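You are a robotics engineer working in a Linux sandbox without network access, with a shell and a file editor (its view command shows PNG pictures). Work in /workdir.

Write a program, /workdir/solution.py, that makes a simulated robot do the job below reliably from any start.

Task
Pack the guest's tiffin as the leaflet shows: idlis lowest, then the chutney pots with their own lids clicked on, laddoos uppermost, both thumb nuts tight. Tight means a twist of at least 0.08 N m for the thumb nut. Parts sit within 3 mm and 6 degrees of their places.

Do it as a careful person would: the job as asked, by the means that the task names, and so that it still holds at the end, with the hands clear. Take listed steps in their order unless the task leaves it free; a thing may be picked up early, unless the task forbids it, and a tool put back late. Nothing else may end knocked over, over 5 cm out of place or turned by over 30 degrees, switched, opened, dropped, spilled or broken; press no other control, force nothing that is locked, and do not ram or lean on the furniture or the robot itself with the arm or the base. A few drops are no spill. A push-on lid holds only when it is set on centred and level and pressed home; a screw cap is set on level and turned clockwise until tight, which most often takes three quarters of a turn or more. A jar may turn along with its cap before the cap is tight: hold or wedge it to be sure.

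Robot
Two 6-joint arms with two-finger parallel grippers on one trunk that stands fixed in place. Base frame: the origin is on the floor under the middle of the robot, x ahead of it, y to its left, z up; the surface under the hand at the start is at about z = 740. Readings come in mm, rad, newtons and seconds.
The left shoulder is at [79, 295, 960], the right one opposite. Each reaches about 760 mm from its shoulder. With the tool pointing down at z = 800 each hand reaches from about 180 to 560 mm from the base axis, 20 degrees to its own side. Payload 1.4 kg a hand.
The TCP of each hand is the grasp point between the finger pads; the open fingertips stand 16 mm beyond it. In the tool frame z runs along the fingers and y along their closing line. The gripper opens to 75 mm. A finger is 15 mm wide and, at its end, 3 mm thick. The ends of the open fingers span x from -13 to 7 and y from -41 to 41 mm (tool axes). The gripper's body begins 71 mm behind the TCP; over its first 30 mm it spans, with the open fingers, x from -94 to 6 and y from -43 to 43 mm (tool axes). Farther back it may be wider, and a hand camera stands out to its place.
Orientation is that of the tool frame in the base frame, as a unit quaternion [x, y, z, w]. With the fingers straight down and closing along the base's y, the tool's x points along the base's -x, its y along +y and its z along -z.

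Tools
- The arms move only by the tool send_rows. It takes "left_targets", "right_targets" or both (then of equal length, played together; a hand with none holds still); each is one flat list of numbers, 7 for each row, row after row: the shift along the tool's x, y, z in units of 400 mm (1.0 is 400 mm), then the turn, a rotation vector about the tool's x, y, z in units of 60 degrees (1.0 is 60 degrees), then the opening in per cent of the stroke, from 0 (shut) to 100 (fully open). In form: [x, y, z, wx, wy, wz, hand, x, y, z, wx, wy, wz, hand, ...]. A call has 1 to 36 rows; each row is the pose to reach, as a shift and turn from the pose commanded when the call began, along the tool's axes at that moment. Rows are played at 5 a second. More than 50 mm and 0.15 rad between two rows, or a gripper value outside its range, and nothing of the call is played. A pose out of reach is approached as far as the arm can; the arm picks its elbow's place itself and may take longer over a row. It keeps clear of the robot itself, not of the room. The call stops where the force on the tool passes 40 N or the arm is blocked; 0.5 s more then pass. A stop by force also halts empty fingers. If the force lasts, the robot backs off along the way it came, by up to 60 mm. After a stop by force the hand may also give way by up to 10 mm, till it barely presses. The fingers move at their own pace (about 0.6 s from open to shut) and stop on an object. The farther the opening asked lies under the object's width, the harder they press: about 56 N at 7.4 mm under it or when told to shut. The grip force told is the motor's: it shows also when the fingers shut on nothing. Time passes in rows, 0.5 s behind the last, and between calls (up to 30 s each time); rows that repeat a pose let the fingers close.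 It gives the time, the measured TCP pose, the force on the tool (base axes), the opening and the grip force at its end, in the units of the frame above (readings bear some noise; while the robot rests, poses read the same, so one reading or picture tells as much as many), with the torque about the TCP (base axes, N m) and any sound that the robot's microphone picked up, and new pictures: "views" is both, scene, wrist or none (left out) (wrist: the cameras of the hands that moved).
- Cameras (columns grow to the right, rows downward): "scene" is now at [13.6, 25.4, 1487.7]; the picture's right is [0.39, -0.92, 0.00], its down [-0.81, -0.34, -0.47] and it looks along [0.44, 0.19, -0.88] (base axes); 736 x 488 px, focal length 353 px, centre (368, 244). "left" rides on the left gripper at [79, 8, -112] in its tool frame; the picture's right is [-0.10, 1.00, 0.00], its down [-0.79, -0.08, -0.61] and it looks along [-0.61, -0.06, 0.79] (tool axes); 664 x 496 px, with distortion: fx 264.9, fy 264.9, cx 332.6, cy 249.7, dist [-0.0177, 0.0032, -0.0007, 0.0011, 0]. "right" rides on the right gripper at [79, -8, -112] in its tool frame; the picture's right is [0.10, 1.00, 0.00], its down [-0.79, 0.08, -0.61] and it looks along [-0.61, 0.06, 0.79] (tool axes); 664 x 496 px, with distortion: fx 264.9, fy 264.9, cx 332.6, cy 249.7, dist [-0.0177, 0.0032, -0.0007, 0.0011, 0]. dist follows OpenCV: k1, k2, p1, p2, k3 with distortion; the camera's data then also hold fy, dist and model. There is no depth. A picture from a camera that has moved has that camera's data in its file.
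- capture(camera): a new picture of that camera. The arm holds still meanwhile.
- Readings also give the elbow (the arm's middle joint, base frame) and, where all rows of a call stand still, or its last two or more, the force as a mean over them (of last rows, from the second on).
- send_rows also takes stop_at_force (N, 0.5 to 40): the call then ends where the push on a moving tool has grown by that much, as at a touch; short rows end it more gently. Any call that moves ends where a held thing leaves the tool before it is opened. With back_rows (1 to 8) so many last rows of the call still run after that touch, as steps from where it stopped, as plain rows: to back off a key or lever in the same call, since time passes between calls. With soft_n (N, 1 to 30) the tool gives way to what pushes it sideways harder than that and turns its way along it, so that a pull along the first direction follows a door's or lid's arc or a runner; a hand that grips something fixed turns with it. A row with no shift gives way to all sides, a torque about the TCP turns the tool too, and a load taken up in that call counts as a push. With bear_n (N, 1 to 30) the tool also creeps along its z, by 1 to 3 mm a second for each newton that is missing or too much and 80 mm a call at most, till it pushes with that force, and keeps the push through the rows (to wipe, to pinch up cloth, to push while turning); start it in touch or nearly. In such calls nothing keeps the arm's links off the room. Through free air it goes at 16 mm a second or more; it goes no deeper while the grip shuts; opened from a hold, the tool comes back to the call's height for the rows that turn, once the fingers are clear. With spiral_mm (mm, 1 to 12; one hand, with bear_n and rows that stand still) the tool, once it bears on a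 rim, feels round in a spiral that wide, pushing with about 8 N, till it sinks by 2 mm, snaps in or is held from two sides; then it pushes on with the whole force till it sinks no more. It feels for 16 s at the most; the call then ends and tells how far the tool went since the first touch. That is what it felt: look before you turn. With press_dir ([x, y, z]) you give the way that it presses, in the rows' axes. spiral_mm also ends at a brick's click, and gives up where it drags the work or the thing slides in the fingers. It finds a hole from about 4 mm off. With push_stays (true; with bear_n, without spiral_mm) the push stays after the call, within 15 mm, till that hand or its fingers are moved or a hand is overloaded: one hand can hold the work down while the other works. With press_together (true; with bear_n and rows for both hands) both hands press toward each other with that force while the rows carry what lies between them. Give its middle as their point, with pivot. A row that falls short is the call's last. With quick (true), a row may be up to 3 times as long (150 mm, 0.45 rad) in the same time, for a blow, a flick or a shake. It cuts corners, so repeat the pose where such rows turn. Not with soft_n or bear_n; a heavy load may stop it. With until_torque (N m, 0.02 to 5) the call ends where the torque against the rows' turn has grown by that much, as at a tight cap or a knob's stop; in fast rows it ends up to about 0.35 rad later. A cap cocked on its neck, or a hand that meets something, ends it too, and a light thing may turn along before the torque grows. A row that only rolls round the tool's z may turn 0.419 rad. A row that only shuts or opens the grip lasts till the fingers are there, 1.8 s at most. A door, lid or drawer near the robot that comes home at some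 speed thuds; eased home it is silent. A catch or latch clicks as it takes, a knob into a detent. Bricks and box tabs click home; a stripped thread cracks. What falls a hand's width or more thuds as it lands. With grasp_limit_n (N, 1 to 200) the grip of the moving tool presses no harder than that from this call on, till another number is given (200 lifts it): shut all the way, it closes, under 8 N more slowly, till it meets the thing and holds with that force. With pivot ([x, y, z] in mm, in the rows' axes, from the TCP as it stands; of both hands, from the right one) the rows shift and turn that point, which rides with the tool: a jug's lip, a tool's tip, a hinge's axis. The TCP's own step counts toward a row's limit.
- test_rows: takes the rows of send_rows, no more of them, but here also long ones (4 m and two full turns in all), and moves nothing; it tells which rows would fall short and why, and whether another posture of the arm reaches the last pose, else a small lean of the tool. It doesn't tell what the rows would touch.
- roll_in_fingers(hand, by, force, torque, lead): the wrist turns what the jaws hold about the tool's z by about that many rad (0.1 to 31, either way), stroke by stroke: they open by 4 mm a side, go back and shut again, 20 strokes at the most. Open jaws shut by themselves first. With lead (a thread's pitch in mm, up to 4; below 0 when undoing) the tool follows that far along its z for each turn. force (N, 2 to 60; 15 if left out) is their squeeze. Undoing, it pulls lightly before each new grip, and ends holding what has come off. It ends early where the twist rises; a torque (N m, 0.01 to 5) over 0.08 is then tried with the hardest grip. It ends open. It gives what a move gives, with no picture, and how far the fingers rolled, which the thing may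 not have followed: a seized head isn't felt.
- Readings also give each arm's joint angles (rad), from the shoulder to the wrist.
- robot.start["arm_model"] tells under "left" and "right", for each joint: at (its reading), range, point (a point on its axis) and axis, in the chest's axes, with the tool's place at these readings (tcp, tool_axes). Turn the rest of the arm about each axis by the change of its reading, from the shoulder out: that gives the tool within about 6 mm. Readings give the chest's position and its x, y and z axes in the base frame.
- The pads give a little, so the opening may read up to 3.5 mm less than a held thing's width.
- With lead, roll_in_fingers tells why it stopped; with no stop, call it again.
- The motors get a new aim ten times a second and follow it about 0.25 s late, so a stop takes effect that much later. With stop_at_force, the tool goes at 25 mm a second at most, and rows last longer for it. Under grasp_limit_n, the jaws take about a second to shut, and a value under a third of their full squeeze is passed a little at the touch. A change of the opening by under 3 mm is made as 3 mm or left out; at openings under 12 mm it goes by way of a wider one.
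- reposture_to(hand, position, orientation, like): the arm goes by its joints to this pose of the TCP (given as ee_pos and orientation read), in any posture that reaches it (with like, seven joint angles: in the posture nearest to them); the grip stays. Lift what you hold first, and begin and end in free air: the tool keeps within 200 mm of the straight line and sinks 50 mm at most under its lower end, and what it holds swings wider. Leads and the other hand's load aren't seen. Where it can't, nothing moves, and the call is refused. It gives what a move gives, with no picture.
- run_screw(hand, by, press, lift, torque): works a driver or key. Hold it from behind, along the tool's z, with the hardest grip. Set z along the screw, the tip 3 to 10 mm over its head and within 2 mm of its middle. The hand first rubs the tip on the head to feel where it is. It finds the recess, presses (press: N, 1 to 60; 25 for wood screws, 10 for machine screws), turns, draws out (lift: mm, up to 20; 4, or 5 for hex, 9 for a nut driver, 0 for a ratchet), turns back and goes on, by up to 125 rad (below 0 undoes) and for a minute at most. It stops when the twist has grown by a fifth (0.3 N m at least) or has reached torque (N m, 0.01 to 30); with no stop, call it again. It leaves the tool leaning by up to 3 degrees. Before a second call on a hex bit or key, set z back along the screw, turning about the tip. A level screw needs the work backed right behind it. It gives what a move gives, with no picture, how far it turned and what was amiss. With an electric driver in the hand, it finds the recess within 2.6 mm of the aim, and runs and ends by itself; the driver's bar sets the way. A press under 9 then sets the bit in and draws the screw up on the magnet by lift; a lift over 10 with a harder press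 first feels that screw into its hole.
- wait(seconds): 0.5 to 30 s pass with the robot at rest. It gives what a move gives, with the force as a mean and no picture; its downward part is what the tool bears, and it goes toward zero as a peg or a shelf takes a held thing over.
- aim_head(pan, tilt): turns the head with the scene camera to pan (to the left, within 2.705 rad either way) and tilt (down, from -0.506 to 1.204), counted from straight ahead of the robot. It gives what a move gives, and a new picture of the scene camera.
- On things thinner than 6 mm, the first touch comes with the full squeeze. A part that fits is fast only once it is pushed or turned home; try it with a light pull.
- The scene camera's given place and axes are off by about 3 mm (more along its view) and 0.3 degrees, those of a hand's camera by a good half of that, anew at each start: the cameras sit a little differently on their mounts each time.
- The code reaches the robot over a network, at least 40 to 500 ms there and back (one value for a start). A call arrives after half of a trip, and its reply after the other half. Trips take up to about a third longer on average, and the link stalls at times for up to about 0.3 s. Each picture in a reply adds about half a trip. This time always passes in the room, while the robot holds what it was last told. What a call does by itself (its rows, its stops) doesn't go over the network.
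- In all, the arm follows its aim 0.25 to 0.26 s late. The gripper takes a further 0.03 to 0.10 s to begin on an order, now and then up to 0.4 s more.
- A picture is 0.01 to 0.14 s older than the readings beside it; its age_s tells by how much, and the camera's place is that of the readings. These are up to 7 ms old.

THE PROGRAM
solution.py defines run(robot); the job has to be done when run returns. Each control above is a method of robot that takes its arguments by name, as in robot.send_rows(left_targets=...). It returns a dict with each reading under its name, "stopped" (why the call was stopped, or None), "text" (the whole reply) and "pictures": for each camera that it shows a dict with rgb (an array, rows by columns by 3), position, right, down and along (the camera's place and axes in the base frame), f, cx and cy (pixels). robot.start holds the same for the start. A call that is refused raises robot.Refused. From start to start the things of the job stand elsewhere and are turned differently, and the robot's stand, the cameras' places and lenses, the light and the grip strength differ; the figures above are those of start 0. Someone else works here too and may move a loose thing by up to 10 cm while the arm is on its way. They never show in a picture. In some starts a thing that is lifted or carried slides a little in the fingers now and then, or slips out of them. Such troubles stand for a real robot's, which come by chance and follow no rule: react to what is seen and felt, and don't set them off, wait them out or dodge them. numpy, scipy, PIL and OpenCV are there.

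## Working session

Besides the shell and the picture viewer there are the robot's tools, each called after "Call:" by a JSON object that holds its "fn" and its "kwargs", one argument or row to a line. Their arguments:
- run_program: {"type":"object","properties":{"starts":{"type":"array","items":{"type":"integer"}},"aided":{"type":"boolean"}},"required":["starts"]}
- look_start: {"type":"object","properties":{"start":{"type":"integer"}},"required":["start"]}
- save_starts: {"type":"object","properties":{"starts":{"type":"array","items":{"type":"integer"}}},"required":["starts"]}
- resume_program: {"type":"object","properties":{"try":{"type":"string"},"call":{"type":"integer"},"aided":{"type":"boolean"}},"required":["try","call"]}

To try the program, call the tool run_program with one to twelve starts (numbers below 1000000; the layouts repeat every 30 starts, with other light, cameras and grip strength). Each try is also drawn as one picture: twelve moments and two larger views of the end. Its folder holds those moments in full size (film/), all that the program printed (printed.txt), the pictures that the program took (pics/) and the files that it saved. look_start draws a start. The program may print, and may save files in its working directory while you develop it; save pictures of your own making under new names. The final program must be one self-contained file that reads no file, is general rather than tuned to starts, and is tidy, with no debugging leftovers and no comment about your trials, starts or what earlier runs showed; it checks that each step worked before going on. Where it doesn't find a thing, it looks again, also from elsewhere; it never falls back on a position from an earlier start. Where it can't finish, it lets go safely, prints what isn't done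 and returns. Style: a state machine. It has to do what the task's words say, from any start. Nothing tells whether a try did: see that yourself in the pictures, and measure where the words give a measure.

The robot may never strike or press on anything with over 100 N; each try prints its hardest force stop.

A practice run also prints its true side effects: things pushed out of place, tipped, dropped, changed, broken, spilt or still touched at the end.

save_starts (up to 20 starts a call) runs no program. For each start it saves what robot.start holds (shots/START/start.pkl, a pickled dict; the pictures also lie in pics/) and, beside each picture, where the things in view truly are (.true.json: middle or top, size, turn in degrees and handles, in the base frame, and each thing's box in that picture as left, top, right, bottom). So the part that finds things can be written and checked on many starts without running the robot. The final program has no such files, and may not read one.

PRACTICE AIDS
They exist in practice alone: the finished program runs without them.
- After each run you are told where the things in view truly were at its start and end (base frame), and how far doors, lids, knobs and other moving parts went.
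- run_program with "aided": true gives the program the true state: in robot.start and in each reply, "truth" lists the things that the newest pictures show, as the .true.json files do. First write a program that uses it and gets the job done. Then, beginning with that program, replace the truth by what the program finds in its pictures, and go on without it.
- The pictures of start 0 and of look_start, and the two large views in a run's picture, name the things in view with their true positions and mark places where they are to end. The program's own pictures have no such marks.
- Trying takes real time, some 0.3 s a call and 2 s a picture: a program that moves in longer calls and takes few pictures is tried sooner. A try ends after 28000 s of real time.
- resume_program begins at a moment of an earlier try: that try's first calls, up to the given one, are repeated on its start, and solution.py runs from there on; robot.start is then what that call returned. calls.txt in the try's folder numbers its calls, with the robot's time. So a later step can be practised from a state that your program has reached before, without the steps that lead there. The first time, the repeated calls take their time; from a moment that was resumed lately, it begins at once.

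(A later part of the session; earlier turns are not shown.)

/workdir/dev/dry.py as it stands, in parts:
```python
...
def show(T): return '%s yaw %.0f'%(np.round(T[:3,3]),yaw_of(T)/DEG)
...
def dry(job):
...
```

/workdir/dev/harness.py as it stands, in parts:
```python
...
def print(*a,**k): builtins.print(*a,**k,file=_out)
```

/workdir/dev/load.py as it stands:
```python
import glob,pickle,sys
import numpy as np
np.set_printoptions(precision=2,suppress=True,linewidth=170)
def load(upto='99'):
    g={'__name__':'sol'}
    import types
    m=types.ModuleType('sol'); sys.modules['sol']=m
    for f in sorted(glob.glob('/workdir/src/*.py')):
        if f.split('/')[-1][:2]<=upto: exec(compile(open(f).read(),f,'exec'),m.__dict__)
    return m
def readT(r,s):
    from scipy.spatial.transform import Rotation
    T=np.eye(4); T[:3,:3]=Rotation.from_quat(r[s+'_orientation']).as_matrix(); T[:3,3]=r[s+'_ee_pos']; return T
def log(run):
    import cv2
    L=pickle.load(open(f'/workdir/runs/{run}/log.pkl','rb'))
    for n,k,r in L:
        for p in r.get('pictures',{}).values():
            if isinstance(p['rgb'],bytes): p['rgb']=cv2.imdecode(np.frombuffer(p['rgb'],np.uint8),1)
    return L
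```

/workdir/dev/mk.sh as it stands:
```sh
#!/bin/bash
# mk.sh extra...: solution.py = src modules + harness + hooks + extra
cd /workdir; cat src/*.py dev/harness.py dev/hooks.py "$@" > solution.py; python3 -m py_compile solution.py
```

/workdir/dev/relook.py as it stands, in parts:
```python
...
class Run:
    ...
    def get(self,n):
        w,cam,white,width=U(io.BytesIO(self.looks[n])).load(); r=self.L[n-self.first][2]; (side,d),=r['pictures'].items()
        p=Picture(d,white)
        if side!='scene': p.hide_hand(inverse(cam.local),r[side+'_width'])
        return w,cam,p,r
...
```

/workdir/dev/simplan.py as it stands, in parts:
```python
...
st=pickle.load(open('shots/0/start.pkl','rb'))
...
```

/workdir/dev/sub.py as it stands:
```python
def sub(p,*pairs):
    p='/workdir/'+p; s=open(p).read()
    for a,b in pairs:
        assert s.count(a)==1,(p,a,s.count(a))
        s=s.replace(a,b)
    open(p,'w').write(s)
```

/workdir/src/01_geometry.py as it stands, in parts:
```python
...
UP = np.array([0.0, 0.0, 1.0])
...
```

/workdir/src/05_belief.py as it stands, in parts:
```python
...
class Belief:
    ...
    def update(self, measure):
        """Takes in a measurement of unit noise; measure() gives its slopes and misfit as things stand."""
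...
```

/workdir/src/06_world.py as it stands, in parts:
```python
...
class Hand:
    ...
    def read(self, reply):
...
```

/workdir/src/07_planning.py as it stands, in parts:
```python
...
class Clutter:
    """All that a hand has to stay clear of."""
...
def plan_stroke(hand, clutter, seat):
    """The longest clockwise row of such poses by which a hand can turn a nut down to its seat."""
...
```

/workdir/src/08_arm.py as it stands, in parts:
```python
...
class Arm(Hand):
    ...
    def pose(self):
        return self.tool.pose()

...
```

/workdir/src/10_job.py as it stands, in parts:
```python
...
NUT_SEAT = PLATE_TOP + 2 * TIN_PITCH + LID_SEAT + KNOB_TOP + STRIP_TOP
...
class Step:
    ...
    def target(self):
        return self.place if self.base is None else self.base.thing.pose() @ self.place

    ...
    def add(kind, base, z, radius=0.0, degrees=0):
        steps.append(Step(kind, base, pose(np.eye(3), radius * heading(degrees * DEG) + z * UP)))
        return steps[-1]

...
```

```bash
cd /workdir && cat src/10_job.py dev/harness.py dev/hooks.py
```

```text
# ------------------------------------------------------------------ the job

IDLI_RING, POT_RING, LADDOO_RING = 26.0, 23.0, 26.5
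NUT_SEAT = PLATE_TOP + 2 * TIN_PITCH + LID_SEAT + KNOB_TOP + STRIP_TOP
PATIENCE = 8    # setbacks that one step may take


@dataclass(eq=False)
class Step:
    """One picture of the leaflet: a part goes to `place`, in the axes of the part that `base` brought."""
    kind: Kind
    base: "Step" = None
    place: np.ndarray = None
    thing: Thing = None
    done: bool = False
    setbacks: int = 0

    def target(self):
        return self.place if self.base is None else self.base.thing.pose() @ self.place

    def errors(self):
        """How far the part lies beside and above its place, and how far it leans."""
        off = self.thing.local[:3, 3] - self.place[:3, 3]
        return norm(off[:2]), off[2], tilt_of(self.thing.local)


def leaflet():
    steps = [frame := Step(FRAME)]

    def add(kind, base, z, radius=0.0, degrees=0):
        steps.append(Step(kind, base, pose(np.eye(3), radius * heading(degrees * DEG) + z * UP)))
        return steps[-1]

    tin = add(TIN, frame, PLATE_TOP)
    for degrees in (210, 330, 90):
        add(IDLI, tin, TIN_FLOOR, IDLI_RING, degrees)
    tin = add(TIN, frame, PLATE_TOP + TIN_PITCH)
    pots = [add(kind, tin, TIN_FLOOR, POT_RING, degrees) for kind, degrees in zip(POTS, (90, 270))]
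    for kind, pot in zip(CAPS, pots):
        add(kind, pot, CAP_SEAT)
    tin = add(TIN, frame, PLATE_TOP + 2 * TIN_PITCH)
    for degrees in (45, 135, 225, 315):
        add(LADDOO, tin, TIN_FLOOR, LADDOO_RING, degrees)
    add(LID, frame, PLATE_TOP + 2 * TIN_PITCH + LID_SEAT)
    add(HANDLE, frame, NUT_SEAT - STRIP_TOP)
    for degrees in (0, 180):
        add(NUT, frame, ROD_TOP - NUT_SINKS, ROD_X, degrees)
    return steps


@dataclass
class Move:
    """Bringing one thing to a step's place, or else to a spot on the table."""
    arm: Worker
    thing: Thing
    grasp: np.ndarray
    spot: np.ndarray = None


HEAD_VIEWS = ((0.55, 0.95), (-0.15, 1.0))
# x, y, yaw and pitch (degrees) from which each hand looks over its side of the table.
OVERVIEWS = {"left": ((400, 330, 0, 12), (380, 420, 25, 16), (330, 300, 75, 8), (330, 250, -80, 8), (400, 60, -35, 24)),
             "right": ((400, -200, 10, 12), (340, -260, -70, 8), (330, -200, 95, 8), (400, -20, 35, 24), (300, -80, 20, 0))}


class Job:
    """The state machine.  Each state is a method that does its work and returns the next state.

    survey -> choose -> fetch -> put_in -> check -> choose ... -> tighten -> finish
    choose may also lead to search, to drag, or by fetch to set_aside; a setback leads to recover.
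    """

    def __init__(self, robot):
        self.robot, self.world = robot, World()
        self.arms = [Worker(robot, self.world, side) for side in SIDES]
        self.head = Head(self.world)
        self.steps = leaflet()
        self.loose_nuts = [step for step in self.steps if step.kind is NUT]
        self.arm = self.move = None

    @property
    def step(self):
        return next((step for step in self.steps if not step.done), next(iter(self.loose_nuts), None))

    def run(self):
        state = self.survey
        while state is not None:
            state = self.attempt(state)

    def attempt(self, state):
        try:
            return state()
        except (Setback, self.robot.Refused) as setback:
            print("Setback:", setback)
            self.step.setbacks += 1
            return self.recover if self.step.setbacks < PATIENCE + 3 else self.finish

    def use(self, arm):
        """Gets the other hand out of the way."""
        for self.arm in self.arms:
            if self.arm is not arm:
                self.arm.park()
        self.arm = arm
        return arm

    def look_from_head(self, least=SURE):
        self.use(None)
        for pan, tilt in HEAD_VIEWS:
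            picture = self.head.picture(self.robot.aim_head(pan=pan, tilt=tilt))
            self.world.follow(picture, self.head.camera)
            self.world.discover(picture, self.head.camera, self.world.unaccounted(), least)
            yield picture

    def look_from_hand(self, arm, least=SURE):
        for x, y, yaw, pitch in OVERVIEWS[arm.side]:
            view = pose(tool_axes(yaw * DEG, pitch * DEG), [x, y, 960])
            if Clutter(self.world).gap(carry(view, arm.points())) > 10:
                self.use(arm).go(view)
                yield arm.look(least)

    def supply(self):
        """The things that could serve the present step."""
        if self.step.thing in self.world.things:
            return [self.step.thing]
        used = [step.thing for step in self.steps if step.done]
        spare = [thing for thing in self.world.of_kind(self.step.kind) if thing not in used]
        return [thing for thing in spare if not thing.loose] or [thing for thing in spare if not thing.doubted]

    def plan(self, things, place, spot=None):
        """Picks the best hand, thing and grasp for filling a place; tells whether there is any."""
        plans = [(*plan_transfer(arm, self.world, thing, place), arm, thing) for thing in things for arm in self.arms]
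        cost, grasp, arm, thing = min(plans, key=lambda plan: plan[0] + 0.5 * plan[2].parked)
        self.move = None if grasp is None else Move(arm, thing, grasp, spot)
        return self.move is not None

    def put_aside(self, thing):
        """Plans to bring a thing to a free spot, in reach of both hands if it can be."""
        for hands in (self.arms, self.arms[:1], self.arms[1:]):
            for spot in plan_aside(self.world, hands, thing, self.steps[0].place):
                if self.plan([thing], spot, spot):
                    return self.fetch
        cost, tool, spot, arm = min(((*plan_drag(arm, self.world, thing), arm) for arm in self.arms), key=lambda plan: plan[0])
        if tool is None:
            thing.failed_grasps.clear()
            raise Setback("neither hand can take the %s" % thing.kind.name)
        self.move = Move(arm, thing, tool, spot)
        return self.drag

    # -------------------------------------------------------------- states

    def survey(self):
        """Finds the parts and the room, and calibrates both hands against them."""
        for arm in self.arms:
            arm.find_fingers(Picture(self.robot.start["pictures"][arm.side]))
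        for picture in self.look_from_head():
            self.world.room.take_in(picture, self.head.camera.pose())
        self.world.room.work_out(self.world.things)
        for arm in self.arms[::-1]:
            list(self.look_from_hand(arm))
        self.world.room.work_out(self.world.things)
        return self.search if self.world.unaccounted() else self.choose

    def search(self):
        """Looks again, and from elsewhere, for what is missing."""
        for least in (SURE, TRUSTED):
            for _ in itertools.chain(self.look_from_head(least), *(self.look_from_hand(arm, least) for arm in self.arms)):
                if not self.world.unaccounted():
                    return self.choose
            if self.supply():
                return self.choose
        raise Setback("the %s is nowhere to be seen" % self.step.kind.name)

    def choose(self):
        """Plans the next move."""
        step, self.move = self.step, None
        if step is None or step.setbacks >= PATIENCE:
            return self.finish
        if step.done:
            return self.tighten
        if not self.supply():
            return self.search
        if step.kind is FRAME:
            step.thing = self.supply()[0]
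            step.place, in_the_way = plan_stand(self.world, self.arms, step.thing)
            if in_the_way:
                return self.put_aside(in_the_way[0])
            if np.allclose(step.place, step.thing.pose()):
                step.done = True
                return self.choose
        return self.fetch if self.plan(self.supply(), step.target()) else self.put_aside(self.supply()[0])

    def drag(self):
        move = self.move
        self.use(move.arm).drag(move.thing, move.grasp, move.spot[:3, 3] - move.thing.pose()[:3, 3])
        return self.choose

    def fetch(self):
        move = self.move
        move.thing.failed_grasps.append((move.arm, move.thing.pose() @ move.grasp))
        self.use(move.arm).pick(move.thing, move.grasp)
        move.thing.failed_grasps.clear()
        return self.put_in if move.spot is None else self.set_aside

    def set_aside(self):
        self.arm.set_down(None, lambda: self.move.spot)
        self.arm.look()
        return self.choose

    def put_in(self):
        step, arm = self.step, self.arm
        base = step.base and step.base.thing
        if step.kind in HOLES_AT:
            arm.thread(base, step.target)
        elif step.kind in CAPS:
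            arm.snap_on(base, step.target)
        elif step.kind is NUT:
            arm.start_nut(base, step.target)
        else:
            arm.set_down(base, step.target)
        step.thing = self.move.thing
        return self.check

    def check(self):
        """Looks whether the part rests at its place; if not, it is taken up again."""
        step, arm = self.step, self.arm
        seen = [step.thing in arm.look(), arm.inspect(step.thing)]
        if step.base is not None:
            aside, above, lean = step.errors()
            if step.kind in CAPS:
                step.base.thing.local = shifted(step.base.thing.local, (step.thing.local[:3, 3] - step.place[:3, 3]) * [1, 1, 0])
                step.thing.local = step.place
            elif not any(seen) and step.kind is not HANDLE:
                self.world.lose(step.thing)
                raise Setback("the %s is not where it was put" % step.kind.name)
            elif any(seen) and (aside > 3 + step.setbacks or above > 3 + step.setbacks or (step.kind.skin is None and lean > 4 * DEG)):
                raise Setback("the %s does not sit right" % step.kind.name)
            step.thing.seat(step.place, step.kind in (*HOLES_AT, *CAPS, NUT))
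        step.done = True
        return self.choose

    def tighten(self):
        step = self.step
        seat = step.target()[:3, 3] + (NUT_SEAT - step.place[2, 3]) * UP
        stroke, arm = max(((plan_stroke(arm, Clutter(self.world, [step.thing]), seat), arm) for arm in self.arms),
                          key=lambda plan: len(plan[0]))
        if len(stroke) < 3:
            raise Setback("neither hand has room to turn the nut")
        self.use(arm).screw(step.thing, NUT_SEAT, stroke)
        self.loose_nuts.remove(step)
        return self.choose

    def recover(self):
        """Gets the hand free, and finds out how things stand."""
        arm = self.arm
        if arm is None:
            return self.choose
        if arm.load is not None and arm.grips(arm.load.kind):
            arm.rise()
            arm.watch(3.0)
            spots = plan_aside(self.world, [arm], arm.load, self.steps[0].place)
            self.move = Move(arm, arm.load, None, spots[self.step.setbacks % len(spots)])
            return self.set_aside
        if arm.load is not None:
            self.world.lose(arm.load)
            arm.load = None
        arm.set_fingers(arm.width + 5 if arm.opening < arm.width - 1 else arm.opening)
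        arm.rise()
        arm.look()
        for tin in [step.thing for step in self.steps if step.kind is TIN and step.done][-1:]:
            if self.world.missing:
                arm.inspect(tin)
        return self.search if self.world.unaccounted() else self.choose

    def finish(self):
        """Lets go of everything, clears the hands away and tells what is not done."""
        for arm in self.arms:
            try:
                if arm.load is not None and arm.grips(arm.load.kind):
                    arm.lower_and_open()
                arm.park()
            except (Setback, self.robot.Refused) as setback:
                print("Setback:", setback)
        for step in self.steps:
            if not step.done:
                print("Not done: putting in the", step.kind.name)
        for _ in self.loose_nuts:
            print("Not done: tightening a thumb nut")


def run(robot):
    Job(robot).run()
# ---- dev harness: logging, overlays, saved states
import pickle, copyreg, glob, os, time, traceback
np.set_printoptions(precision=2, suppress=True, linewidth=170)
NAMES={'tiffin frame':FRAME,'tiffin tin':TIN,'tiffin lid':LID,'tiffin handle':HANDLE,'small idli':IDLI,'laddoo':LADDOO,'thumb nut':NUT,'green chutney pot':POTS[0],'red chutney pot':POTS[1],'green pot lid':CAPS[0],'red pot lid':CAPS[1]}
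class Logged:
    def __init__(self, robot):
        self._r=robot; self.start=robot.start; self.Refused=robot.Refused; self.log=[('start',{},robot.start)]; self.n=0; self.truth=robot.start.get('truth',[])
    def __getattr__(self, name):
        f=getattr(self._r,name)
        def call(**kw):
            self.n+=1
            r=f(**kw); self.log.append((name,kw,r))
            if r.get('pictures') and 'truth' in r: self.truth=r['truth']
            if r.get('stopped'): print('   #%d STOP'%self.n,r['stopped'])
            for line in r['text'].split('\n'):
                if 'sound' in line or 'heard' in line or 'out of reach' in line: print('   #%d'%self.n,line)
            return r
        return call
    def save(self):
        for n,k,r in self.log:
            for p in r.get('pictures',{}).values():
                if isinstance(p['rgb'],np.ndarray): p['rgb']=cv2.imencode('.png',p['rgb'])[1].tobytes()
        pickle.dump(self.log,open('log.pkl','wb'))
def overlay(p,cam,things,name,found={},scale=2):
    im=cv2.resize(np.clip(p.rgb*130/np.percentile(p.rgb,70),0,255).astype(np.uint8),None,fx=scale,fy=scale,interpolation=cv2.INTER_CUBIC)
    for t in things:
        Z=t.seen_from(cam)[0]
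        if Z[2,3]<40: continue
        P,uv,n=contour(p,t.kind,Z); uv=uv[p.shows(uv)]
        if t.kind is FRAME: uv=np.vstack([uv,p.project(carry(Z,both_ends(arc(ROD_X,ROD_TOP,2.2,spacing=1.5))[:,:3]))])
        for a in uv: cv2.circle(im,tuple(((a+.5)*scale*16).astype(int)-8),10,(255,255,0) if t in found else (255,0,0),-1,cv2.LINE_AA,4)
    cv2.imwrite(name,im[:,:,::-1],[cv2.IMWRITE_JPEG_QUALITY,90])
def show(T):
    return '%s yaw %.1f tilt %.1f'%(np.round(T[:3,3],1),yaw_of(T)/DEG,tilt_of(T)/DEG)
class _P(pickle.Pickler):
    def persistent_id(self,o):
        if isinstance(o,Kind): return ('kind',o.name)
        if isinstance(o,Logged): return ('robot',)
        if isinstance(o,type) and globals().get(o.__name__) is o and o.__module__==World.__module__: return ('class',o.__name__)
def save_state(robot,state,tag):
    with open('state_%04d_%s.pkl'%(robot.n,tag),'wb') as f: _P(f).dump(state)
def load_state(robot,path):
    class U(pickle.Unpickler):
        def persistent_load(self,k):
            return robot if k[0]=='robot' else globals()[k[1]] if k[0]=='class' else {q.name:q for q in KINDS}[k[1]]
    robot.n=int(os.path.basename(path).split('_')[1])
    return U(open(path,'rb')).load()

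import builtins
_out=open('out.txt','w',buffering=1)
def print(*a,**k): builtins.print(*a,**k,file=_out)
# ---- dev hooks: overlays on each look, truth comparisons, saved states
DEV=dict(robot=None,job=None,tag=''); T0=time.time()
def layout(robot):
    f=[t for t in robot.start.get('truth',[]) if t['name']=='tiffin frame']
    return {(457,213):0,(467,232):2,(468,173):7,(491,67):21,(460,140):14,(474,154):20,(534,-5):28}.get(tuple(round(v) for v in f[0]['centre'][:2])) if f else None
def skip(job,*kinds):
    job.steps[:]=[s for s in job.steps if s.kind not in kinds]
_follow=World.follow
LOOKS={}
def follow(self,picture,camera,*a,**k):
    import io
    room,self.room=self.room,None; b=io.BytesIO(); _P(b).dump((self,camera,picture.white,DEV.get('width'))); self.room=room; LOOKS[DEV['robot'].n]=b.getvalue()
    f=_follow(self,picture,camera,*a,**k); DEV['last']=(picture,camera,f); return f
World.follow=follow
def cmp(th):
    c=carry(th.pose(),[0,0,th.kind.height/2]); T=[t for t in DEV['robot'].truth if NAMES.get(t['name']) is th.kind]
    if not T: return ''
    t=min(T,key=lambda t:norm(c-t['centre']))
    return '' if norm(c-t['centre'])>30 else ' | truth %s yaw %d tilt %d z %s'%(np.array(t['centre']),t['yaw'],t['tilt'],t['foot_top_z'])
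_look=Arm.look
def look(self,*a,**k):
    before=self.load.local if self.load else None; DEV['width']=self.width
    f=_look(self,*a,**k); p,cam,_=DEV['last']; n=self.robot.n
    overlay(p,cam,self.world.things,'o_%04d_%s.jpg'%(n,DEV['tag']),f)
    job=DEV['job']; th=self.load or (job.move.thing if job.move else None); o=''
    if th:
        o=' %s %s %s'%(th.kind.name,'%.2f/%.2f'%(f[th].support,f[th].seen) if th in f else 'UNSEEN',show(th.pose()))+cmp(th)
        if self.load: t=twist_between(before,th.local); o+=' inhand '+str(np.r_[t[:3]/DEG,t[3:]].round(1))
    d=[t.kind.name for t in self.world.things if t.doubted and t.loose]
    print('  #%d look %d%s'%(n,len(f),o),*(['doubted',d] if d else []))
    return f
Arm.look=look
_settle=Arm.settle
def settle(self,goal,marks,*a,**k):
    m=self.miss(goal,marks); n=self.robot.n; r=_settle(self,goal,marks,*a,**k); print('    settle %.1f -> %.1f (%d)'%(m,r,self.robot.n-n)); return r
Arm.settle=settle
_sf=Arm.set_fingers
def set_fingers(self,opening,*a,**k):
    r=_sf(self,opening,*a,**k); print('    #%d fingers %.1f -> %.1f  F %.1f'%(self.robot.n,opening,self.width,r[self.side+'_grip_force'])); return r
Arm.set_fingers=set_fingers
_errors=Step.errors
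def errors(self):
    print('   RESULT',self.kind.name,show(self.thing.local),'off',twist_between(self.place,self.thing.local)[3:].round(1)); return _errors(self)
Step.errors=errors
def dev_run(robot,job,state,stop=lambda job,name:False):
    DEV.update(robot=robot,job=job)
    try:
        while state is not None:
            name=state.__name__; st=job.step; k=job.steps.index(st) if st else 99; DEV['tag']='%d%s'%(k,name); t0=time.process_time()
            if stop(job,name): break
            if name in ('choose',): save_state(robot,job,DEV['tag'])
            print('#%d == %s step %d %s'%(robot.n,name,k,st and st.kind.name))
            state=job.attempt(state)
            if name=='choose' and job.move and state in (job.fetch,job.drag): m=job.move; print('   plan',m.arm.side,m.thing.kind.name,show(m.thing.pose()),'pitch %.0f'%(pitch_of(m.grasp)/DEG),'to',show(m.spot if m.spot is not None else job.step.target()),'%.1fs'%(time.process_time()-t0))
    except Exception:
        print(traceback.format_exc())
    finally:
        robot.save(); pickle.dump(LOOKS,open('looks.pkl','wb')); print('END clock',robot.log[-1][2].get('clock'),'cpu %.0f'%time.process_time(),'real %.0f'%(time.time()-T0))
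def resume(robot,path):
    robot=Logged(robot); job=load_state(robot,path)
    return robot,job
def run(robot):
    robot=Logged(robot); job=Job(robot); dev_run(robot,job,job.survey)
```

```bash
cd /workdir && cat dev/dry.py dev/st.py dev/relook.py dev/mo.py dev/x3.py | head -190; python3 -m pyflakes --version; ls runs | tail -20; df -h /workdir | tail -1; nproc; free -g
```

```text
# dry planning of whole job from a survey log
import sys,time; sys.path.insert(0,'/workdir/dev')
from load import *; import load as LD; sol=LD.load(); from sol import *
def show(T): return '%s yaw %.0f'%(np.round(T[:3,3]),yaw_of(T)/DEG)
class R: pass
def surveyed(run):
    L=log(run); r=R(); r.start=L[0][2]; job=Job(r); w=job.world
    for i in (3,4):
        p=job.head.picture(L[i][2]); w.follow(p,job.head.camera); w.discover(p,job.head.camera,w.unaccounted(),0.55); w.room.take_in(p,job.head.camera.pose())
    w.room.work_out(w.things); return job
def dry(job):
    for n in range(40):
        t=time.time(); st=job.step
        if st is None: break
        try: s=job.choose()
        except Setback as e: print('SETBACK',st.kind.name,e); break
        if s!=job.fetch: print(st.kind.name,s.__name__); continue
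        m=job.move; T=m.spot if m.spot is not None else st.target()
        c=plan_transfer(m.arm,job.world,m.thing,T)[0]
        print(' %s%s %s p%.0f c%.1f %.0fs'%('ASIDE ' if m.spot is not None else '',m.thing.kind.name,m.arm.side[0],pitch_of(m.grasp)/DEG,c,time.time()-t),show(T) if m.spot is not None or st.base is None else '',end=';')
        if m.spot is not None or st.base is None: m.thing.local=T
        else: m.thing.parent=st.base.thing; m.thing.local=st.place
        if m.spot is None: st.thing=m.thing; st.done=True
    print()
if __name__=='__main__':
    for run in sys.argv[1:]: print(run); dry(surveyed(run))
import sys,time,io,pickle,glob; sys.path.insert(0,'/workdir/dev')
from relook import *
def state(run,call): return U(open(glob.glob(f'/workdir/runs/{run}/state_{call:04d}*')[0],'rb')).load()
def show(T): return '%s yaw %.0f tilt %.0f'%(np.round(T[:3,3],1),yaw_of(T)/DEG,tilt_of(T)/DEG)
import sys,time,io,pickle; sys.path.insert(0,'/workdir/dev')
from load import *; import load as LD; sol=LD.load(); from sol import *
NAMES={'tiffin frame':FRAME,'tiffin tin':TIN,'tiffin lid':LID,'tiffin handle':HANDLE,'small idli':IDLI,'laddoo':LADDOO,'thumb nut':NUT,'green chutney pot':POTS[0],'red chutney pot':POTS[1]}
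class U(pickle.Unpickler):
    def persistent_load(self,k): return None if k[0]=='robot' else getattr(sol,k[1]) if k[0]=='class' else {q.name:q for q in KINDS}[k[1]]
class Run:
    def __init__(self,run):
        self.run=run; self.L=log(run); self.looks=pickle.load(open(f'/workdir/runs/{run}/looks.pkl','rb')); self.first=len(self.L)-1-max(self.looks) if False else 0
        try: self.first=int(open(f'/workdir/runs/{run}/first.txt').read())
        except OSError: pass
    def get(self,n):
        w,cam,white,width=U(io.BytesIO(self.looks[n])).load(); r=self.L[n-self.first][2]; (side,d),=r['pictures'].items()
        p=Picture(d,white)
        if side!='scene': p.hide_hand(inverse(cam.local),r[side+'_width'])
        return w,cam,p,r
def overlay(p,cam,things,found={},scale=2):
    im=cv2.resize(np.clip(p.rgb*130/np.percentile(p.rgb,70),0,255).astype(np.uint8),None,fx=scale,fy=scale,interpolation=cv2.INTER_CUBIC)
    for t in things:
        Z=t.seen_from(cam)[0]
        if Z[2,3]<40: continue
        P,uv,n=contour(p,t.kind,Z); uv=uv[p.shows(uv)]
        for a in uv: cv2.circle(im,tuple(((a+.5)*scale*16).astype(int)-8),10,(255,255,0) if t in found else (255,0,0),-1,cv2.LINE_AA,4)
    return im
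import sys,glob; sys.path.insert(0,'/workdir/dev')
from mont import mont
run=sys.argv[1]; fs=[glob.glob(f'/workdir/runs/{run}/o_{int(n):04d}*.jpg')[0] for n in sys.argv[2:] if n.isdigit()]
kw=dict(cols=2,scale=0.65,crop=(0,0,1328,720))
for a in sys.argv[2:]:
    if '=' in a: k,v=a.split('='); kw[k]=eval(v)
mont(fs,**kw)
def upgrade(job,*kinds):
    old=[s for s in job.steps if s.done]; job.steps[:]=leaflet(); skip(job,*kinds)
    for s,o in zip(job.steps,old):
        assert s.kind is o.kind
        s.thing,s.done=o.thing,True
        if s.base is None: s.place=o.place
        else: s.thing.pass_to(s.base.thing,np.zeros(6)); s.thing.seat(s.place)
def ft(arm,tag=''):
    r=arm.reply; print('     #%d'%arm.robot.n,tag,'F',r[arm.side+'_ft_force'],'T',r[arm.side+'_ft_torque'],'w %.1f'%arm.width,'pose',arm.pose()[:3,3].round(1),'lag',np.r_[twist_between(arm.linkage.reading,arm.command)[:3]/DEG,twist_between(arm.linkage.reading,arm.command)[3:]].round(1),'| '+r['text'].split('\n')[0][:200])
def screw(self):
    arm,nut,step,frame=self.move.arm,self.move.thing,self.step,self.frame
    yaws=plan_stroke(arm,Clutter(self.world),step.target()[:3,3]); print('stroke',yaws[[0,-1]]/DEG)
    top=ROD_TOP-step.place[2,3]
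    def goal(h,yaw=yaws[0]):
        T=astride(step.target()[:3,3]+h*UP,yaw)
        if arm.load is None: return T
        P=T@nut.local; return pose(rot_z(yaw_of(P)),step.target()[:3,3]+h*UP)@inverse(nut.local)
    arm.go(goal(top+45)); arm.watch(2); arm.slide(goal(top+5),10); arm.line_up(goal,top+4,0.5); ft(arm,'lined')
    arm.slide(goal(top-5),2); arm.watch(); ft(arm,'down')
    h=top-5
    def turn(h,ys,**k): return arm.travel([[goal(h,y) for y in ys]],stride=40,lead=0.0,**k)
    turn(h,yaws,until_torque=0.15); ft(arm,'turned'); arm.watch()
    arm.load=None; arm.set_fingers(33); nut.pass_to(frame,spread(2,1,1.5,1.5)); arm.look(); print('   nut',show(nut.local))
    own=step is self.steps[-2]
    for k in range(30 if own else 8):
        nut.loosen(spread(0.3,0,0.2,1.0),nut.local[:3,3])
        h=nut.local[2,3]-step.place[2,3]
        if own:
            turn(h,yaws[::-1]); arm.look(); h=nut.local[2,3]-step.place[2,3]; arm.settle(goal(h),FINGERTIPS,1.0,2); arm.set_fingers(0,15,2); ft(arm,'shut')
            r=turn(h-0.5,yaws,until_torque=0.15); ft(arm,'turned'); arm.set_fingers(33)
        else:
            if k==0: turn(h,yaws[::-1][:len(yaws)//2])
            arm.settle(goal(h,np.arctan2(-arm.pose()[1,0],-arm.pose()[0,0])),FINGERTIPS,1.0,3)
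            r=arm.take(self.robot.roll_in_fingers(hand=arm.side,by=9.0,force=15,torque=0.15,lead=1.0)); arm.command=arm.linkage.reading; ft(arm,'rolled'); print(r['text'][:600]); arm.opening=arm.width
            arm.look()
        frame.jolt(0.2); print('   k',k,'nut',show(nut.local),'frame',show(frame.pose()))
        if r['stopped'] or 'twist' in r['text']:
            step.setbacks+=1
            if step.setbacks>1: break
    step.thing=nut; arm.slide(shifted(arm.pose(),50*UP))
    return self.check
Job.screw=screw
_grasps=grasps
def grasps(kind):
    f=_grasps(kind); return f[:1] if kind is NUT else f
def put_in(self):
    step,arm=self.step,self.move.arm
    if step.kind not in CAPS: return _put_in(self)
    thing=arm.load; goal=arm.bring_over(step.target)
    for h in (30,7):
        arm.slide(goal(h),10); arm.line_up(goal,h,0.7)
    marks=carry(thing.local,marks_of(thing.kind))
    arm.slide(goal(0),2); arm.watch(); ft(arm,'down')
    if step.kind is CAPS[0]:
        for f in (4,10,16,22,28,34):
            start=arm.command
            r=arm.play([arm.bearing(start,g,marks[0]) for g in [*np.linspace(0,f,8),f,f]]); ft(arm,'press %d'%f); print('      ',show(thing.pose()))
            odd=[l for l in r['text'].split('\n') if not l.startswith(('left','right','clock','chest','head','picture'))]; print(odd)
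            if not r['stopped']: arm.play([arm.bearing(start,g,marks[0]) for g in np.linspace(f,0,6)])
            arm.watch(); arm.slide(goal(14)); arm.watch()
            pots=[(t['centre'],t['tilt']) for t in self.robot.truth if t['name'].startswith('green chu')]; print('   POT',pots)
            arm.line_up(goal,7,0.7); arm.slide(goal(0),2); arm.watch()
            if pots and pots[0][0][2]>806: break
    arm.let_go(step.base.thing,5); step.thing=thing
    arm.inspect(thing); print('   cap',show(thing.local))
    if step.kind is CAPS[1]:
        thing.seat(step.place); cap=thing
        tools=np.array([pose(R,carry(cap.pose(),10*UP)-R@[1+4*np.sin(p),0,FINGER_END]) for p in PITCHES[:4] for y in np.arange(0,360,15)*DEG for R in [tool_axes(y,p)]])
        c,i=best_place(arm,Clutter(self.world,[cap]),FRAME,tools,60,pitch_of(tools)/(10*DEG)); tool=inverse(cap.pose())@tools[i]
        g=lambda h: shifted(cap.pose()@tool,h*UP)
        arm.set_fingers(0,10); arm.go(g(40)); arm.look(); arm.slide(g(4)); arm.settle(g(4),FINGERTIPS*[1,0,1],0.8); arm.slide(g(-1),2); start=arm.command; ft(arm,'touch')
        for f in (4,8,12,16,20,24,28,32):
            r=arm.play([arm.bearing(start,q,[0,0,FINGER_END]) for q in (f-3,f-2,f-1,f,f)]); ft(arm,'press %d'%f)
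            if r['stopped'] or 'click' in r['text']: print(r['text']); break
        arm.play([arm.bearing(start,q,[0,0,FINGER_END]) for q in np.linspace(f,0,6)]); arm.slide(g(30))
    return self.check
_put_in=Job.put_in; Job.put_in=put_in
def run(robot):
    clock=robot.start['clock']
    if clock==0:
        robot=Logged(robot); job=Job(robot); n=layout(robot); print('layout',n)
        if n==0: skip(job,LADDOO,*POTS,*CAPS); del job.steps[5:]
        if n==7: skip(job,IDLI,*POTS,*CAPS); del job.steps[2:4]; del job.steps[6:]; [setattr(s,'base',job.steps[1]) for s in job.steps[2:]]
        return dev_run(robot,job,job.survey)
    for run,call,kinds in (('016_start21',228,(IDLI,LADDOO,*POTS,*CAPS)),('016_start2',230,(IDLI,LADDOO))):
        if abs(pickle.load(open(f'/workdir/runs/{run}/log.pkl','rb'))[call][2]['clock']-clock)<3: break
    open('first.txt','w').write(str(call))
    robot,job=resume(robot,glob.glob(f'/workdir/runs/{run}/state_{call:04d}*')[0]); upgrade(job,*kinds)
    dev_run(robot,job,job.choose,lambda job,name: call==230 and job.step.kind is TIN)
009_start2
009_start21
009_start28
009_start7
010_start0
010_start2
011_start2
012_start28
013_start28
014_start20
015_start0
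015_start21
016_start0
016_start2
016_start21
016_start7
017_start0
018_start21
019_start2
020_start2
/dev/vda        252G  2.9G   79G   4% /
2
               total        used        free      shared  buff/cache   available
Mem:               3           0           3           0           0           3
Swap:              0           0           0
python3.13: No module named pyflakes
```

```bash
cd /workdir && cat > dev/flakes.py <<'E'
import ast,sys,builtins,glob,re,collections
src=''.join(open(f).read() for f in sorted(glob.glob('/workdir/src/*.py')))
t=ast.parse(src); defs=set(dir(builtins)); uses=collections.Counter(); attrs=collections.Counter(); adefs=set()
for n in ast.walk(t):
    if isinstance(n,ast.Name):
        (defs.add(n.id) if not isinstance(n.ctx,ast.Load) else uses.update([n.id]))
    elif isinstance(n,(ast.FunctionDef,ast.ClassDef)): defs.add(n.name); adefs.add(n.name)
    elif isinstance(n,ast.arg): defs.add(n.arg)
    elif isinstance(n,ast.alias): defs.add((n.asname or n.name).split('.')[0])
    elif isinstance(n,ast.ExceptHandler) and n.name: defs.add(n.name)
    elif isinstance(n,ast.Attribute):
        (attrs.update([n.attr]) if isinstance(n.ctx,ast.Load) else adefs.add(n.attr))
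print('undefined',[u for u in uses if u not in defs])
print('unused',[d for d in (defs|adefs)-set(dir(builtins)) if not uses[d] and not attrs[d]])
print('long lines',sum(len(l)>130 for l in src.split('\n')),'total',src.count('\n'))
E
python3 dev/flakes.py
python3 - <<'E'
import sys; sys.path.insert(0,'/workdir/dev')
from sub import sub
sub('dev/harness.py',("r=f(**kw); self.log.append((name,kw,r))","r=f(**kw); self.log.append((name,kw,dict(r,pictures={k:dict(p,rgb=cv2.imencode('.png',p['rgb'])[1].tobytes()) for k,p in r.get('pictures',{}).items()})))"))
E
cat dev/load.py; export OMP_NUM_THREADS=1; timeout 550 python3 dev/dry.py 009_start14 2>&1 | tail -20
```

```text
undefined []
unused ['_']
long lines 6 total 2233
import glob,pickle,sys
import numpy as np
np.set_printoptions(precision=2,suppress=True,linewidth=170)
def load(upto='99'):
    g={'__name__':'sol'}
    import types
    m=types.ModuleType('sol'); sys.modules['sol']=m
    for f in sorted(glob.glob('/workdir/src/*.py')):
        if f.split('/')[-1][:2]<=upto: exec(compile(open(f).read(),f,'exec'),m.__dict__)
    return m
def readT(r,s):
    from scipy.spatial.transform import Rotation
    T=np.eye(4); T[:3,:3]=Rotation.from_quat(r[s+'_orientation']).as_matrix(); T[:3,3]=r[s+'_ee_pos']; return T
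def log(run):
    import cv2
    L=pickle.load(open(f'/workdir/runs/{run}/log.pkl','rb'))
    for n,k,r in L:
        for p in r.get('pictures',{}).values():
            if isinstance(p['rgb'],bytes): p['rgb']=cv2.imdecode(np.frombuffer(p['rgb'],np.uint8),1)
    return L
thumb nut tighten
thumb nut tighten
thumb nut tighten
thumb nut tighten
thumb nut tighten
thumb nut tighten
thumb nut tighten
thumb nut tighten
thumb nut tighten
thumb nut tighten
thumb nut tighten
thumb nut tighten
thumb nut tighten
thumb nut tighten
thumb nut tighten
thumb nut tighten
thumb nut tighten
thumb nut tighten
thumb nut tighten
```

```bash
cd /workdir && python3 - <<'E'
import sys; sys.path.insert(0,'/workdir/dev')
from sub import sub
sub('dev/dry.py',("        if s!=job.fetch: print(st.kind.name,s.__name__); continue\n","""        if s==job.tighten:
            seat=st.target()[:3,3]+(NUT_SEAT-st.place[2,3])*UP
            print(' strokes',[len(plan_stroke(a,Clutter(job.world,[st.thing]),seat)) for a in job.arms],end=';'); job.loose_nuts.remove(st); continue
        if s==job.drag: m=job.move; print(' DRAG',m.thing.kind.name,m.arm.side,show(m.thing.pose()),show(m.spot),'%.0fs'%(time.time()-t),end=';'); m.thing.local=m.spot; continue
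        if s!=job.fetch: print(st.kind.name,s.__name__); continue
"""))
E
export OMP_NUM_THREADS=1; (timeout 550 python3 dev/dry.py 009_start14 2>&1 | tail -20) & (timeout 550 python3 dev/dry.py 009_start2 2>&1 | tail ) ; wait
```

```text
009_start14
 frame l p8 c0.5 0s [390.   0. 740.] yaw 90; tin l p16 c1.6 3s ; idli r p0 c11.0 5s ; idli r p39 c14.3 2s ; idli r p24 c15.5 2s ; tin l p16 c1.6 2s ; green pot l p16 c4.7 1s ; red pot r p39 c3.0 1s ; green pot lid r p8 c3.0 2s ; red pot lid r p16 c3.7 1s ; tin l p16 c1.6 1s ; laddoo r p0 c4.4 7s ; laddoo l p45 c6.6 6s ; laddoo r p45 c6.6 4s ; laddoo r p32 c15.0 3s ; lid l p51 c20.4 0s ; handle l p16 c1.1 0s ; thumb nut l p0 c1.5 3s ; thumb nut l p24 c2.3 2s ; strokes [15, 8]; strokes [8, 15];
009_start2
 ASIDE handle r p8 c12.4 1s [ 310. -150.  740.] yaw 90; frame l p0 c0.1 0s [370. 160. 740.] yaw 60; tin l p16 c1.6 3s ; idli l p0 c9.4 8s ; idli l p39 c14.3 5s ; idli l p45 c20.9 2s ; tin l p16 c1.6 1s ; green pot l p0 c1.2 0s ; red pot l p45 c7.7 0s ; green pot lid l p0 c2.7 1s ; red pot lid l p45 c16.8 0s ; tin l p16 c1.6 1s ; laddoo l p0 c2.8 9s ; laddoo l p8 c9.8 8s ; laddoo l p45 c6.6 7s ; laddoo l p32 c15.0 3s ; lid l p24 c5.5 1s ; handle l p16 c1.1 0s ; thumb nut l p39 c3.0 1s ; thumb nut r p45 c8.4 0s ; strokes [16, 0]; strokes [15, 14];
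```

```bash
cd /workdir && dev/mk.sh
```

```text
(no output)
```

Call:
{"fn": "run_program", "kwargs": {
  "starts": [0,7,20,21],
  "aided": true
}}

```text
start 0: the program ran to its end; ended at 2002 s after 771 calls; force stops 2, the hardest at 40 N; side effects: none; picture: runs/021_start0/film.png
truly, at the start (base frame, mm): tiffin frame middle [457.0, 213.0, 823.0], turned -178.0 degrees; tiffin tin middle [296.0, 358.0, 763.0], turned -86.0 degrees; tiffin tin middle [390.0, 548.0, 763.0], turned 75.0 degrees; tiffin tin middle [445.0, 365.0, 763.0], turned -90.0 degrees; tiffin lid middle [611.0, 510.0, 752.0], turned 160.0 degrees; tiffin handle middle [317.0, 153.0, 761.0], turned -98.0 degrees; small idli middle [516.0, -49.0, 754.0], turned -89.0 degrees; small idli middle [518.0, -129.0, 754.0], turned -89.0 degrees; small idli middle [520.0, -209.0, 754.0], turned -89.0 degrees; laddoo middle [440.0, -33.0, 759.0], turned -89.0 degrees; laddoo middle [441.0, -98.0, 759.0], turned -89.0 degrees; laddoo middle [443.0, -163.0, 759.0], turned -89.0 degrees; laddoo middle [445.0, -228.0, 759.0], turned -89.0 degrees; green chutney pot middle [292.0, -209.0, 754.0], turned 111.0 degrees; red chutney pot middle [284.0, -137.0, 754.0], turned -10.0 degrees; thumb nut middle [356.0, -89.0, 746.0], turned 149.0 degrees
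truly, at the end (base frame, mm): tiffin frame middle [360.0, 30.0, 823.0], turned -122.0 degrees; tiffin tin middle [359.0, 29.0, 768.0], turned -122.0 degrees; tiffin tin middle [390.0, 548.0, 763.0], turned 75.0 degrees; tiffin tin middle [445.0, 365.0, 763.0], turned -90.0 degrees; tiffin lid middle [611.0, 510.0, 752.0], turned 160.0 degrees; tiffin handle middle [327.0, 240.0, 761.0], turned -135.0 degrees; small idli middle [373.0, 3.0, 767.0], turned -116.0 degrees; small idli middle [346.0, 4.0, 759.0], turned 76.0 degrees; small idli middle [385.0, 39.0, 759.0], turned -138.0 degrees; laddoo middle [446.0, -36.0, 759.0], turned -90.0 degrees; laddoo middle [446.0, -101.0, 759.0], turned -90.0 degrees; laddoo middle [446.0, -166.0, 759.0], turned -90.0 degrees; laddoo middle [446.0, -231.0, 759.0], turned -90.0 degrees; green chutney pot middle [292.0, -209.0, 754.0], turned 111.0 degrees; red chutney pot middle [284.0, -137.0, 754.0], turned -10.0 degrees; thumb nut middle [356.0, -89.0, 746.0], turned 149.0 degrees

start 7: the program ran to its end; ended at 1242 s after 537 calls; force stops 2, the hardest at 43 N; side effects: none; picture: runs/021_start7/film.png
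truly, at the start (base frame, mm): tiffin frame middle [468.0, 173.0, 823.0], turned 58.0 degrees; tiffin tin middle [384.0, 380.0, 763.0], turned -55.0 degrees; tiffin tin middle [563.0, 360.0, 763.0], turned -83.0 degrees; tiffin lid middle [627.0, 562.0, 752.0], turned -103.0 degrees; tiffin handle middle [322.0, 125.0, 761.0], turned 83.0 degrees; small idli middle [630.0, 5.0, 754.0], turned -91.0 degrees; small idli middle [628.0, -75.0, 754.0], turned -91.0 degrees; small idli middle [627.0, -155.0, 754.0], turned -91.0 degrees; laddoo middle [554.0, 25.0, 759.0], turned -91.0 degrees; laddoo middle [553.0, -40.0, 759.0], turned -91.0 degrees; laddoo middle [551.0, -105.0, 759.0], turned -91.0 degrees; laddoo middle [550.0, -170.0, 759.0], turned -91.0 degrees; green chutney pot middle [337.0, -149.0, 754.0], turned 2.0 degrees; red chutney pot middle [501.0, -270.0, 754.0], turned 146.0 degrees; thumb nut middle [435.0, -138.0, 746.0], turned -56.0 degrees; thumb nut middle [441.0, -58.0, 746.0], turned 153.0 degrees
truly, at the end (base frame, mm): tiffin frame middle [349.0, 81.0, 823.0], turned 37.0 degrees; tiffin tin middle [384.0, 380.0, 763.0], turned -55.0 degrees; tiffin tin middle [390.0, 647.0, 763.0], turned 105.0 degrees; tiffin tin middle [348.0, 80.0, 768.0], turned -143.0 degrees; tiffin lid middle [627.0, 562.0, 752.0], turned -103.0 degrees; tiffin handle middle [387.0, -211.0, 761.0], turned 0.0 degrees; small idli middle [375.0, 101.0, 766.0], turned -28.0 degrees; small idli middle [359.0, 71.0, 759.0], turned -32.0 degrees; small idli middle [330.0, 99.0, 759.0], turned 0.0 degrees; laddoo middle [561.0, 28.0, 759.0], turned -92.0 degrees; laddoo middle [557.0, -43.0, 759.0], turned -92.0 degrees; laddoo middle [555.0, -108.0, 759.0],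 turned -92.0 degrees; laddoo middle [553.0, -173.0, 759.0], turned -92.0 degrees; green chutney pot middle [337.0, -149.0, 754.0], turned 2.0 degrees; red chutney pot middle [501.0, -270.0, 754.0], turned 146.0 degrees; thumb nut middle [435.0, -138.0, 746.0], turned -56.0 degrees

start 20: the program ran to its end; ended at 1834 s after 722 calls; force stops 3, the hardest at 40 N; side effects: none; picture: runs/021_start20/film.png
truly, at the start (base frame, mm): tiffin frame middle [474.0, 154.0, 823.0], turned -90.0 degrees; tiffin tin middle [305.0, 310.0, 763.0], turned -95.0 degrees; tiffin tin middle [439.0, 479.0, 763.0], turned 5.0 degrees; tiffin tin middle [561.0, 335.0, 763.0], turned -5.0 degrees; tiffin lid middle [769.0, 407.0, 752.0], turned 177.0 degrees; tiffin handle middle [324.0, 107.0, 761.0], turned -176.0 degrees; small idli middle [567.0, -104.0, 754.0], turned -96.0 degrees; small idli middle [559.0, -184.0, 754.0], turned -96.0 degrees; small idli middle [551.0, -263.0, 754.0], turned -96.0 degrees; laddoo middle [494.0, -78.0, 759.0], turned -96.0 degrees; laddoo middle [487.0, -143.0, 759.0], turned -96.0 degrees; laddoo middle [480.0, -208.0, 759.0], turned -96.0 degrees; laddoo middle [473.0, -272.0, 759.0], turned -96.0 degrees; green chutney pot middle [301.0, -80.0, 754.0], turned -17.0 degrees; red chutney pot middle [318.0, -275.0, 754.0], turned -153.0 degrees; thumb nut middle [377.0, 194.0, 746.0], turned -95.0 degrees
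truly, at the end (base frame, mm): tiffin frame middle [326.0, -16.0, 823.0], turned -99.0 degrees; tiffin tin middle [305.0, 310.0, 763.0], turned -95.0 degrees; tiffin tin middle [439.0, 479.0, 763.0], turned 5.0 degrees; tiffin tin middle [327.0, -17.0, 768.0], turned -99.0 degrees; tiffin lid middle [769.0, 407.0, 752.0], turned 177.0 degrees; tiffin handle middle [324.0, 107.0, 761.0], turned -176.0 degrees; small idli middle [356.0, -24.0, 759.0], turned -94.0 degrees; small idli middle [317.0, -35.0, 759.0], turned -100.0 degrees; small idli middle [334.0, 10.0, 759.0], turned -104.0 degrees; laddoo middle [493.0, -79.0, 759.0], turned -96.0 degrees; laddoo middle [487.0, -143.0, 759.0], turned -96.0 degrees; laddoo middle [480.0, -208.0, 759.0], turned -96.0 degrees; laddoo middle [473.0, -272.0, 759.0], turned -96.0 degrees; green chutney pot middle [461.0, -1.0, 754.0], turned -8.0 degrees; red chutney pot middle [318.0, -275.0, 754.0], turned -153.0 degrees; thumb nut middle [377.0, 194.0, 746.0], turned -95.0 degrees

start 21: the program ran to its end; ended at 1947 s after 742 calls; force stops 1, the hardest at 40 N; side effects: none; picture: runs/021_start21/film.png
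truly, at the start (base frame, mm): tiffin frame middle [491.0, 67.0, 823.0], turned -100.0 degrees; tiffin tin middle [286.0, 285.0, 763.0], turned -28.0 degrees; tiffin tin middle [313.0, 543.0, 763.0], turned 127.0 degrees; tiffin tin middle [541.0, 275.0, 763.0], turned -100.0 degrees; tiffin lid middle [516.0, 462.0, 752.0], turned -111.0 degrees; tiffin handle middle [326.0, 108.0, 761.0], turned -110.0 degrees; small idli middle [506.0, -134.0, 754.0], turned -87.0 degrees; small idli middle [510.0, -214.0, 754.0], turned -87.0 degrees; small idli middle [515.0, -294.0, 754.0], turned -87.0 degrees; laddoo middle [429.0, -120.0, 759.0], turned -87.0 degrees; laddoo middle [433.0, -185.0, 759.0], turned -87.0 degrees; laddoo middle [436.0, -250.0, 759.0], turned -87.0 degrees; laddoo middle [440.0, -315.0, 759.0], turned -87.0 degrees; green chutney pot middle [367.0, -430.0, 754.0], turned 34.0 degrees; red chutney pot middle [317.0, -232.0, 754.0], turned 96.0 degrees; thumb nut middle [238.0, 108.0, 746.0], turned 131.0 degrees
truly, at the end (base frame, mm): tiffin frame middle [428.0, 9.0, 823.0], turned -99.0 degrees; tiffin tin middle [286.0, 285.0, 763.0], turned -28.0 degrees; tiffin tin middle [428.0, 8.0, 768.0], turned -99.0 degrees; tiffin tin middle [541.0, 275.0, 763.0], turned -100.0 degrees; tiffin lid middle [516.0, 462.0, 752.0], turned -111.0 degrees; tiffin handle middle [326.0, 108.0, 761.0], turned -110.0 degrees; small idli middle [431.0, 20.0, 759.0], turned -130.0 degrees; small idli middle [442.0, -18.0, 767.0], turned -68.0 degrees; small idli middle [415.0, -17.0, 759.0], turned -15.0 degrees; laddoo middle [429.0, -120.0, 759.0], turned -87.0 degrees; laddoo middle [433.0, -185.0, 759.0], turned -87.0 degrees; laddoo middle [436.0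, -250.0, 759.0], turned -87.0 degrees; laddoo middle [440.0, -315.0, 759.0], turned -87.0 degrees; green chutney pot middle [367.0, -430.0, 754.0], turned 34.0 degrees; red chutney pot middle [317.0, -232.0, 754.0], turned 96.0 degrees; thumb nut middle [238.0, 108.0, 746.0], turned 131.0 degrees
```

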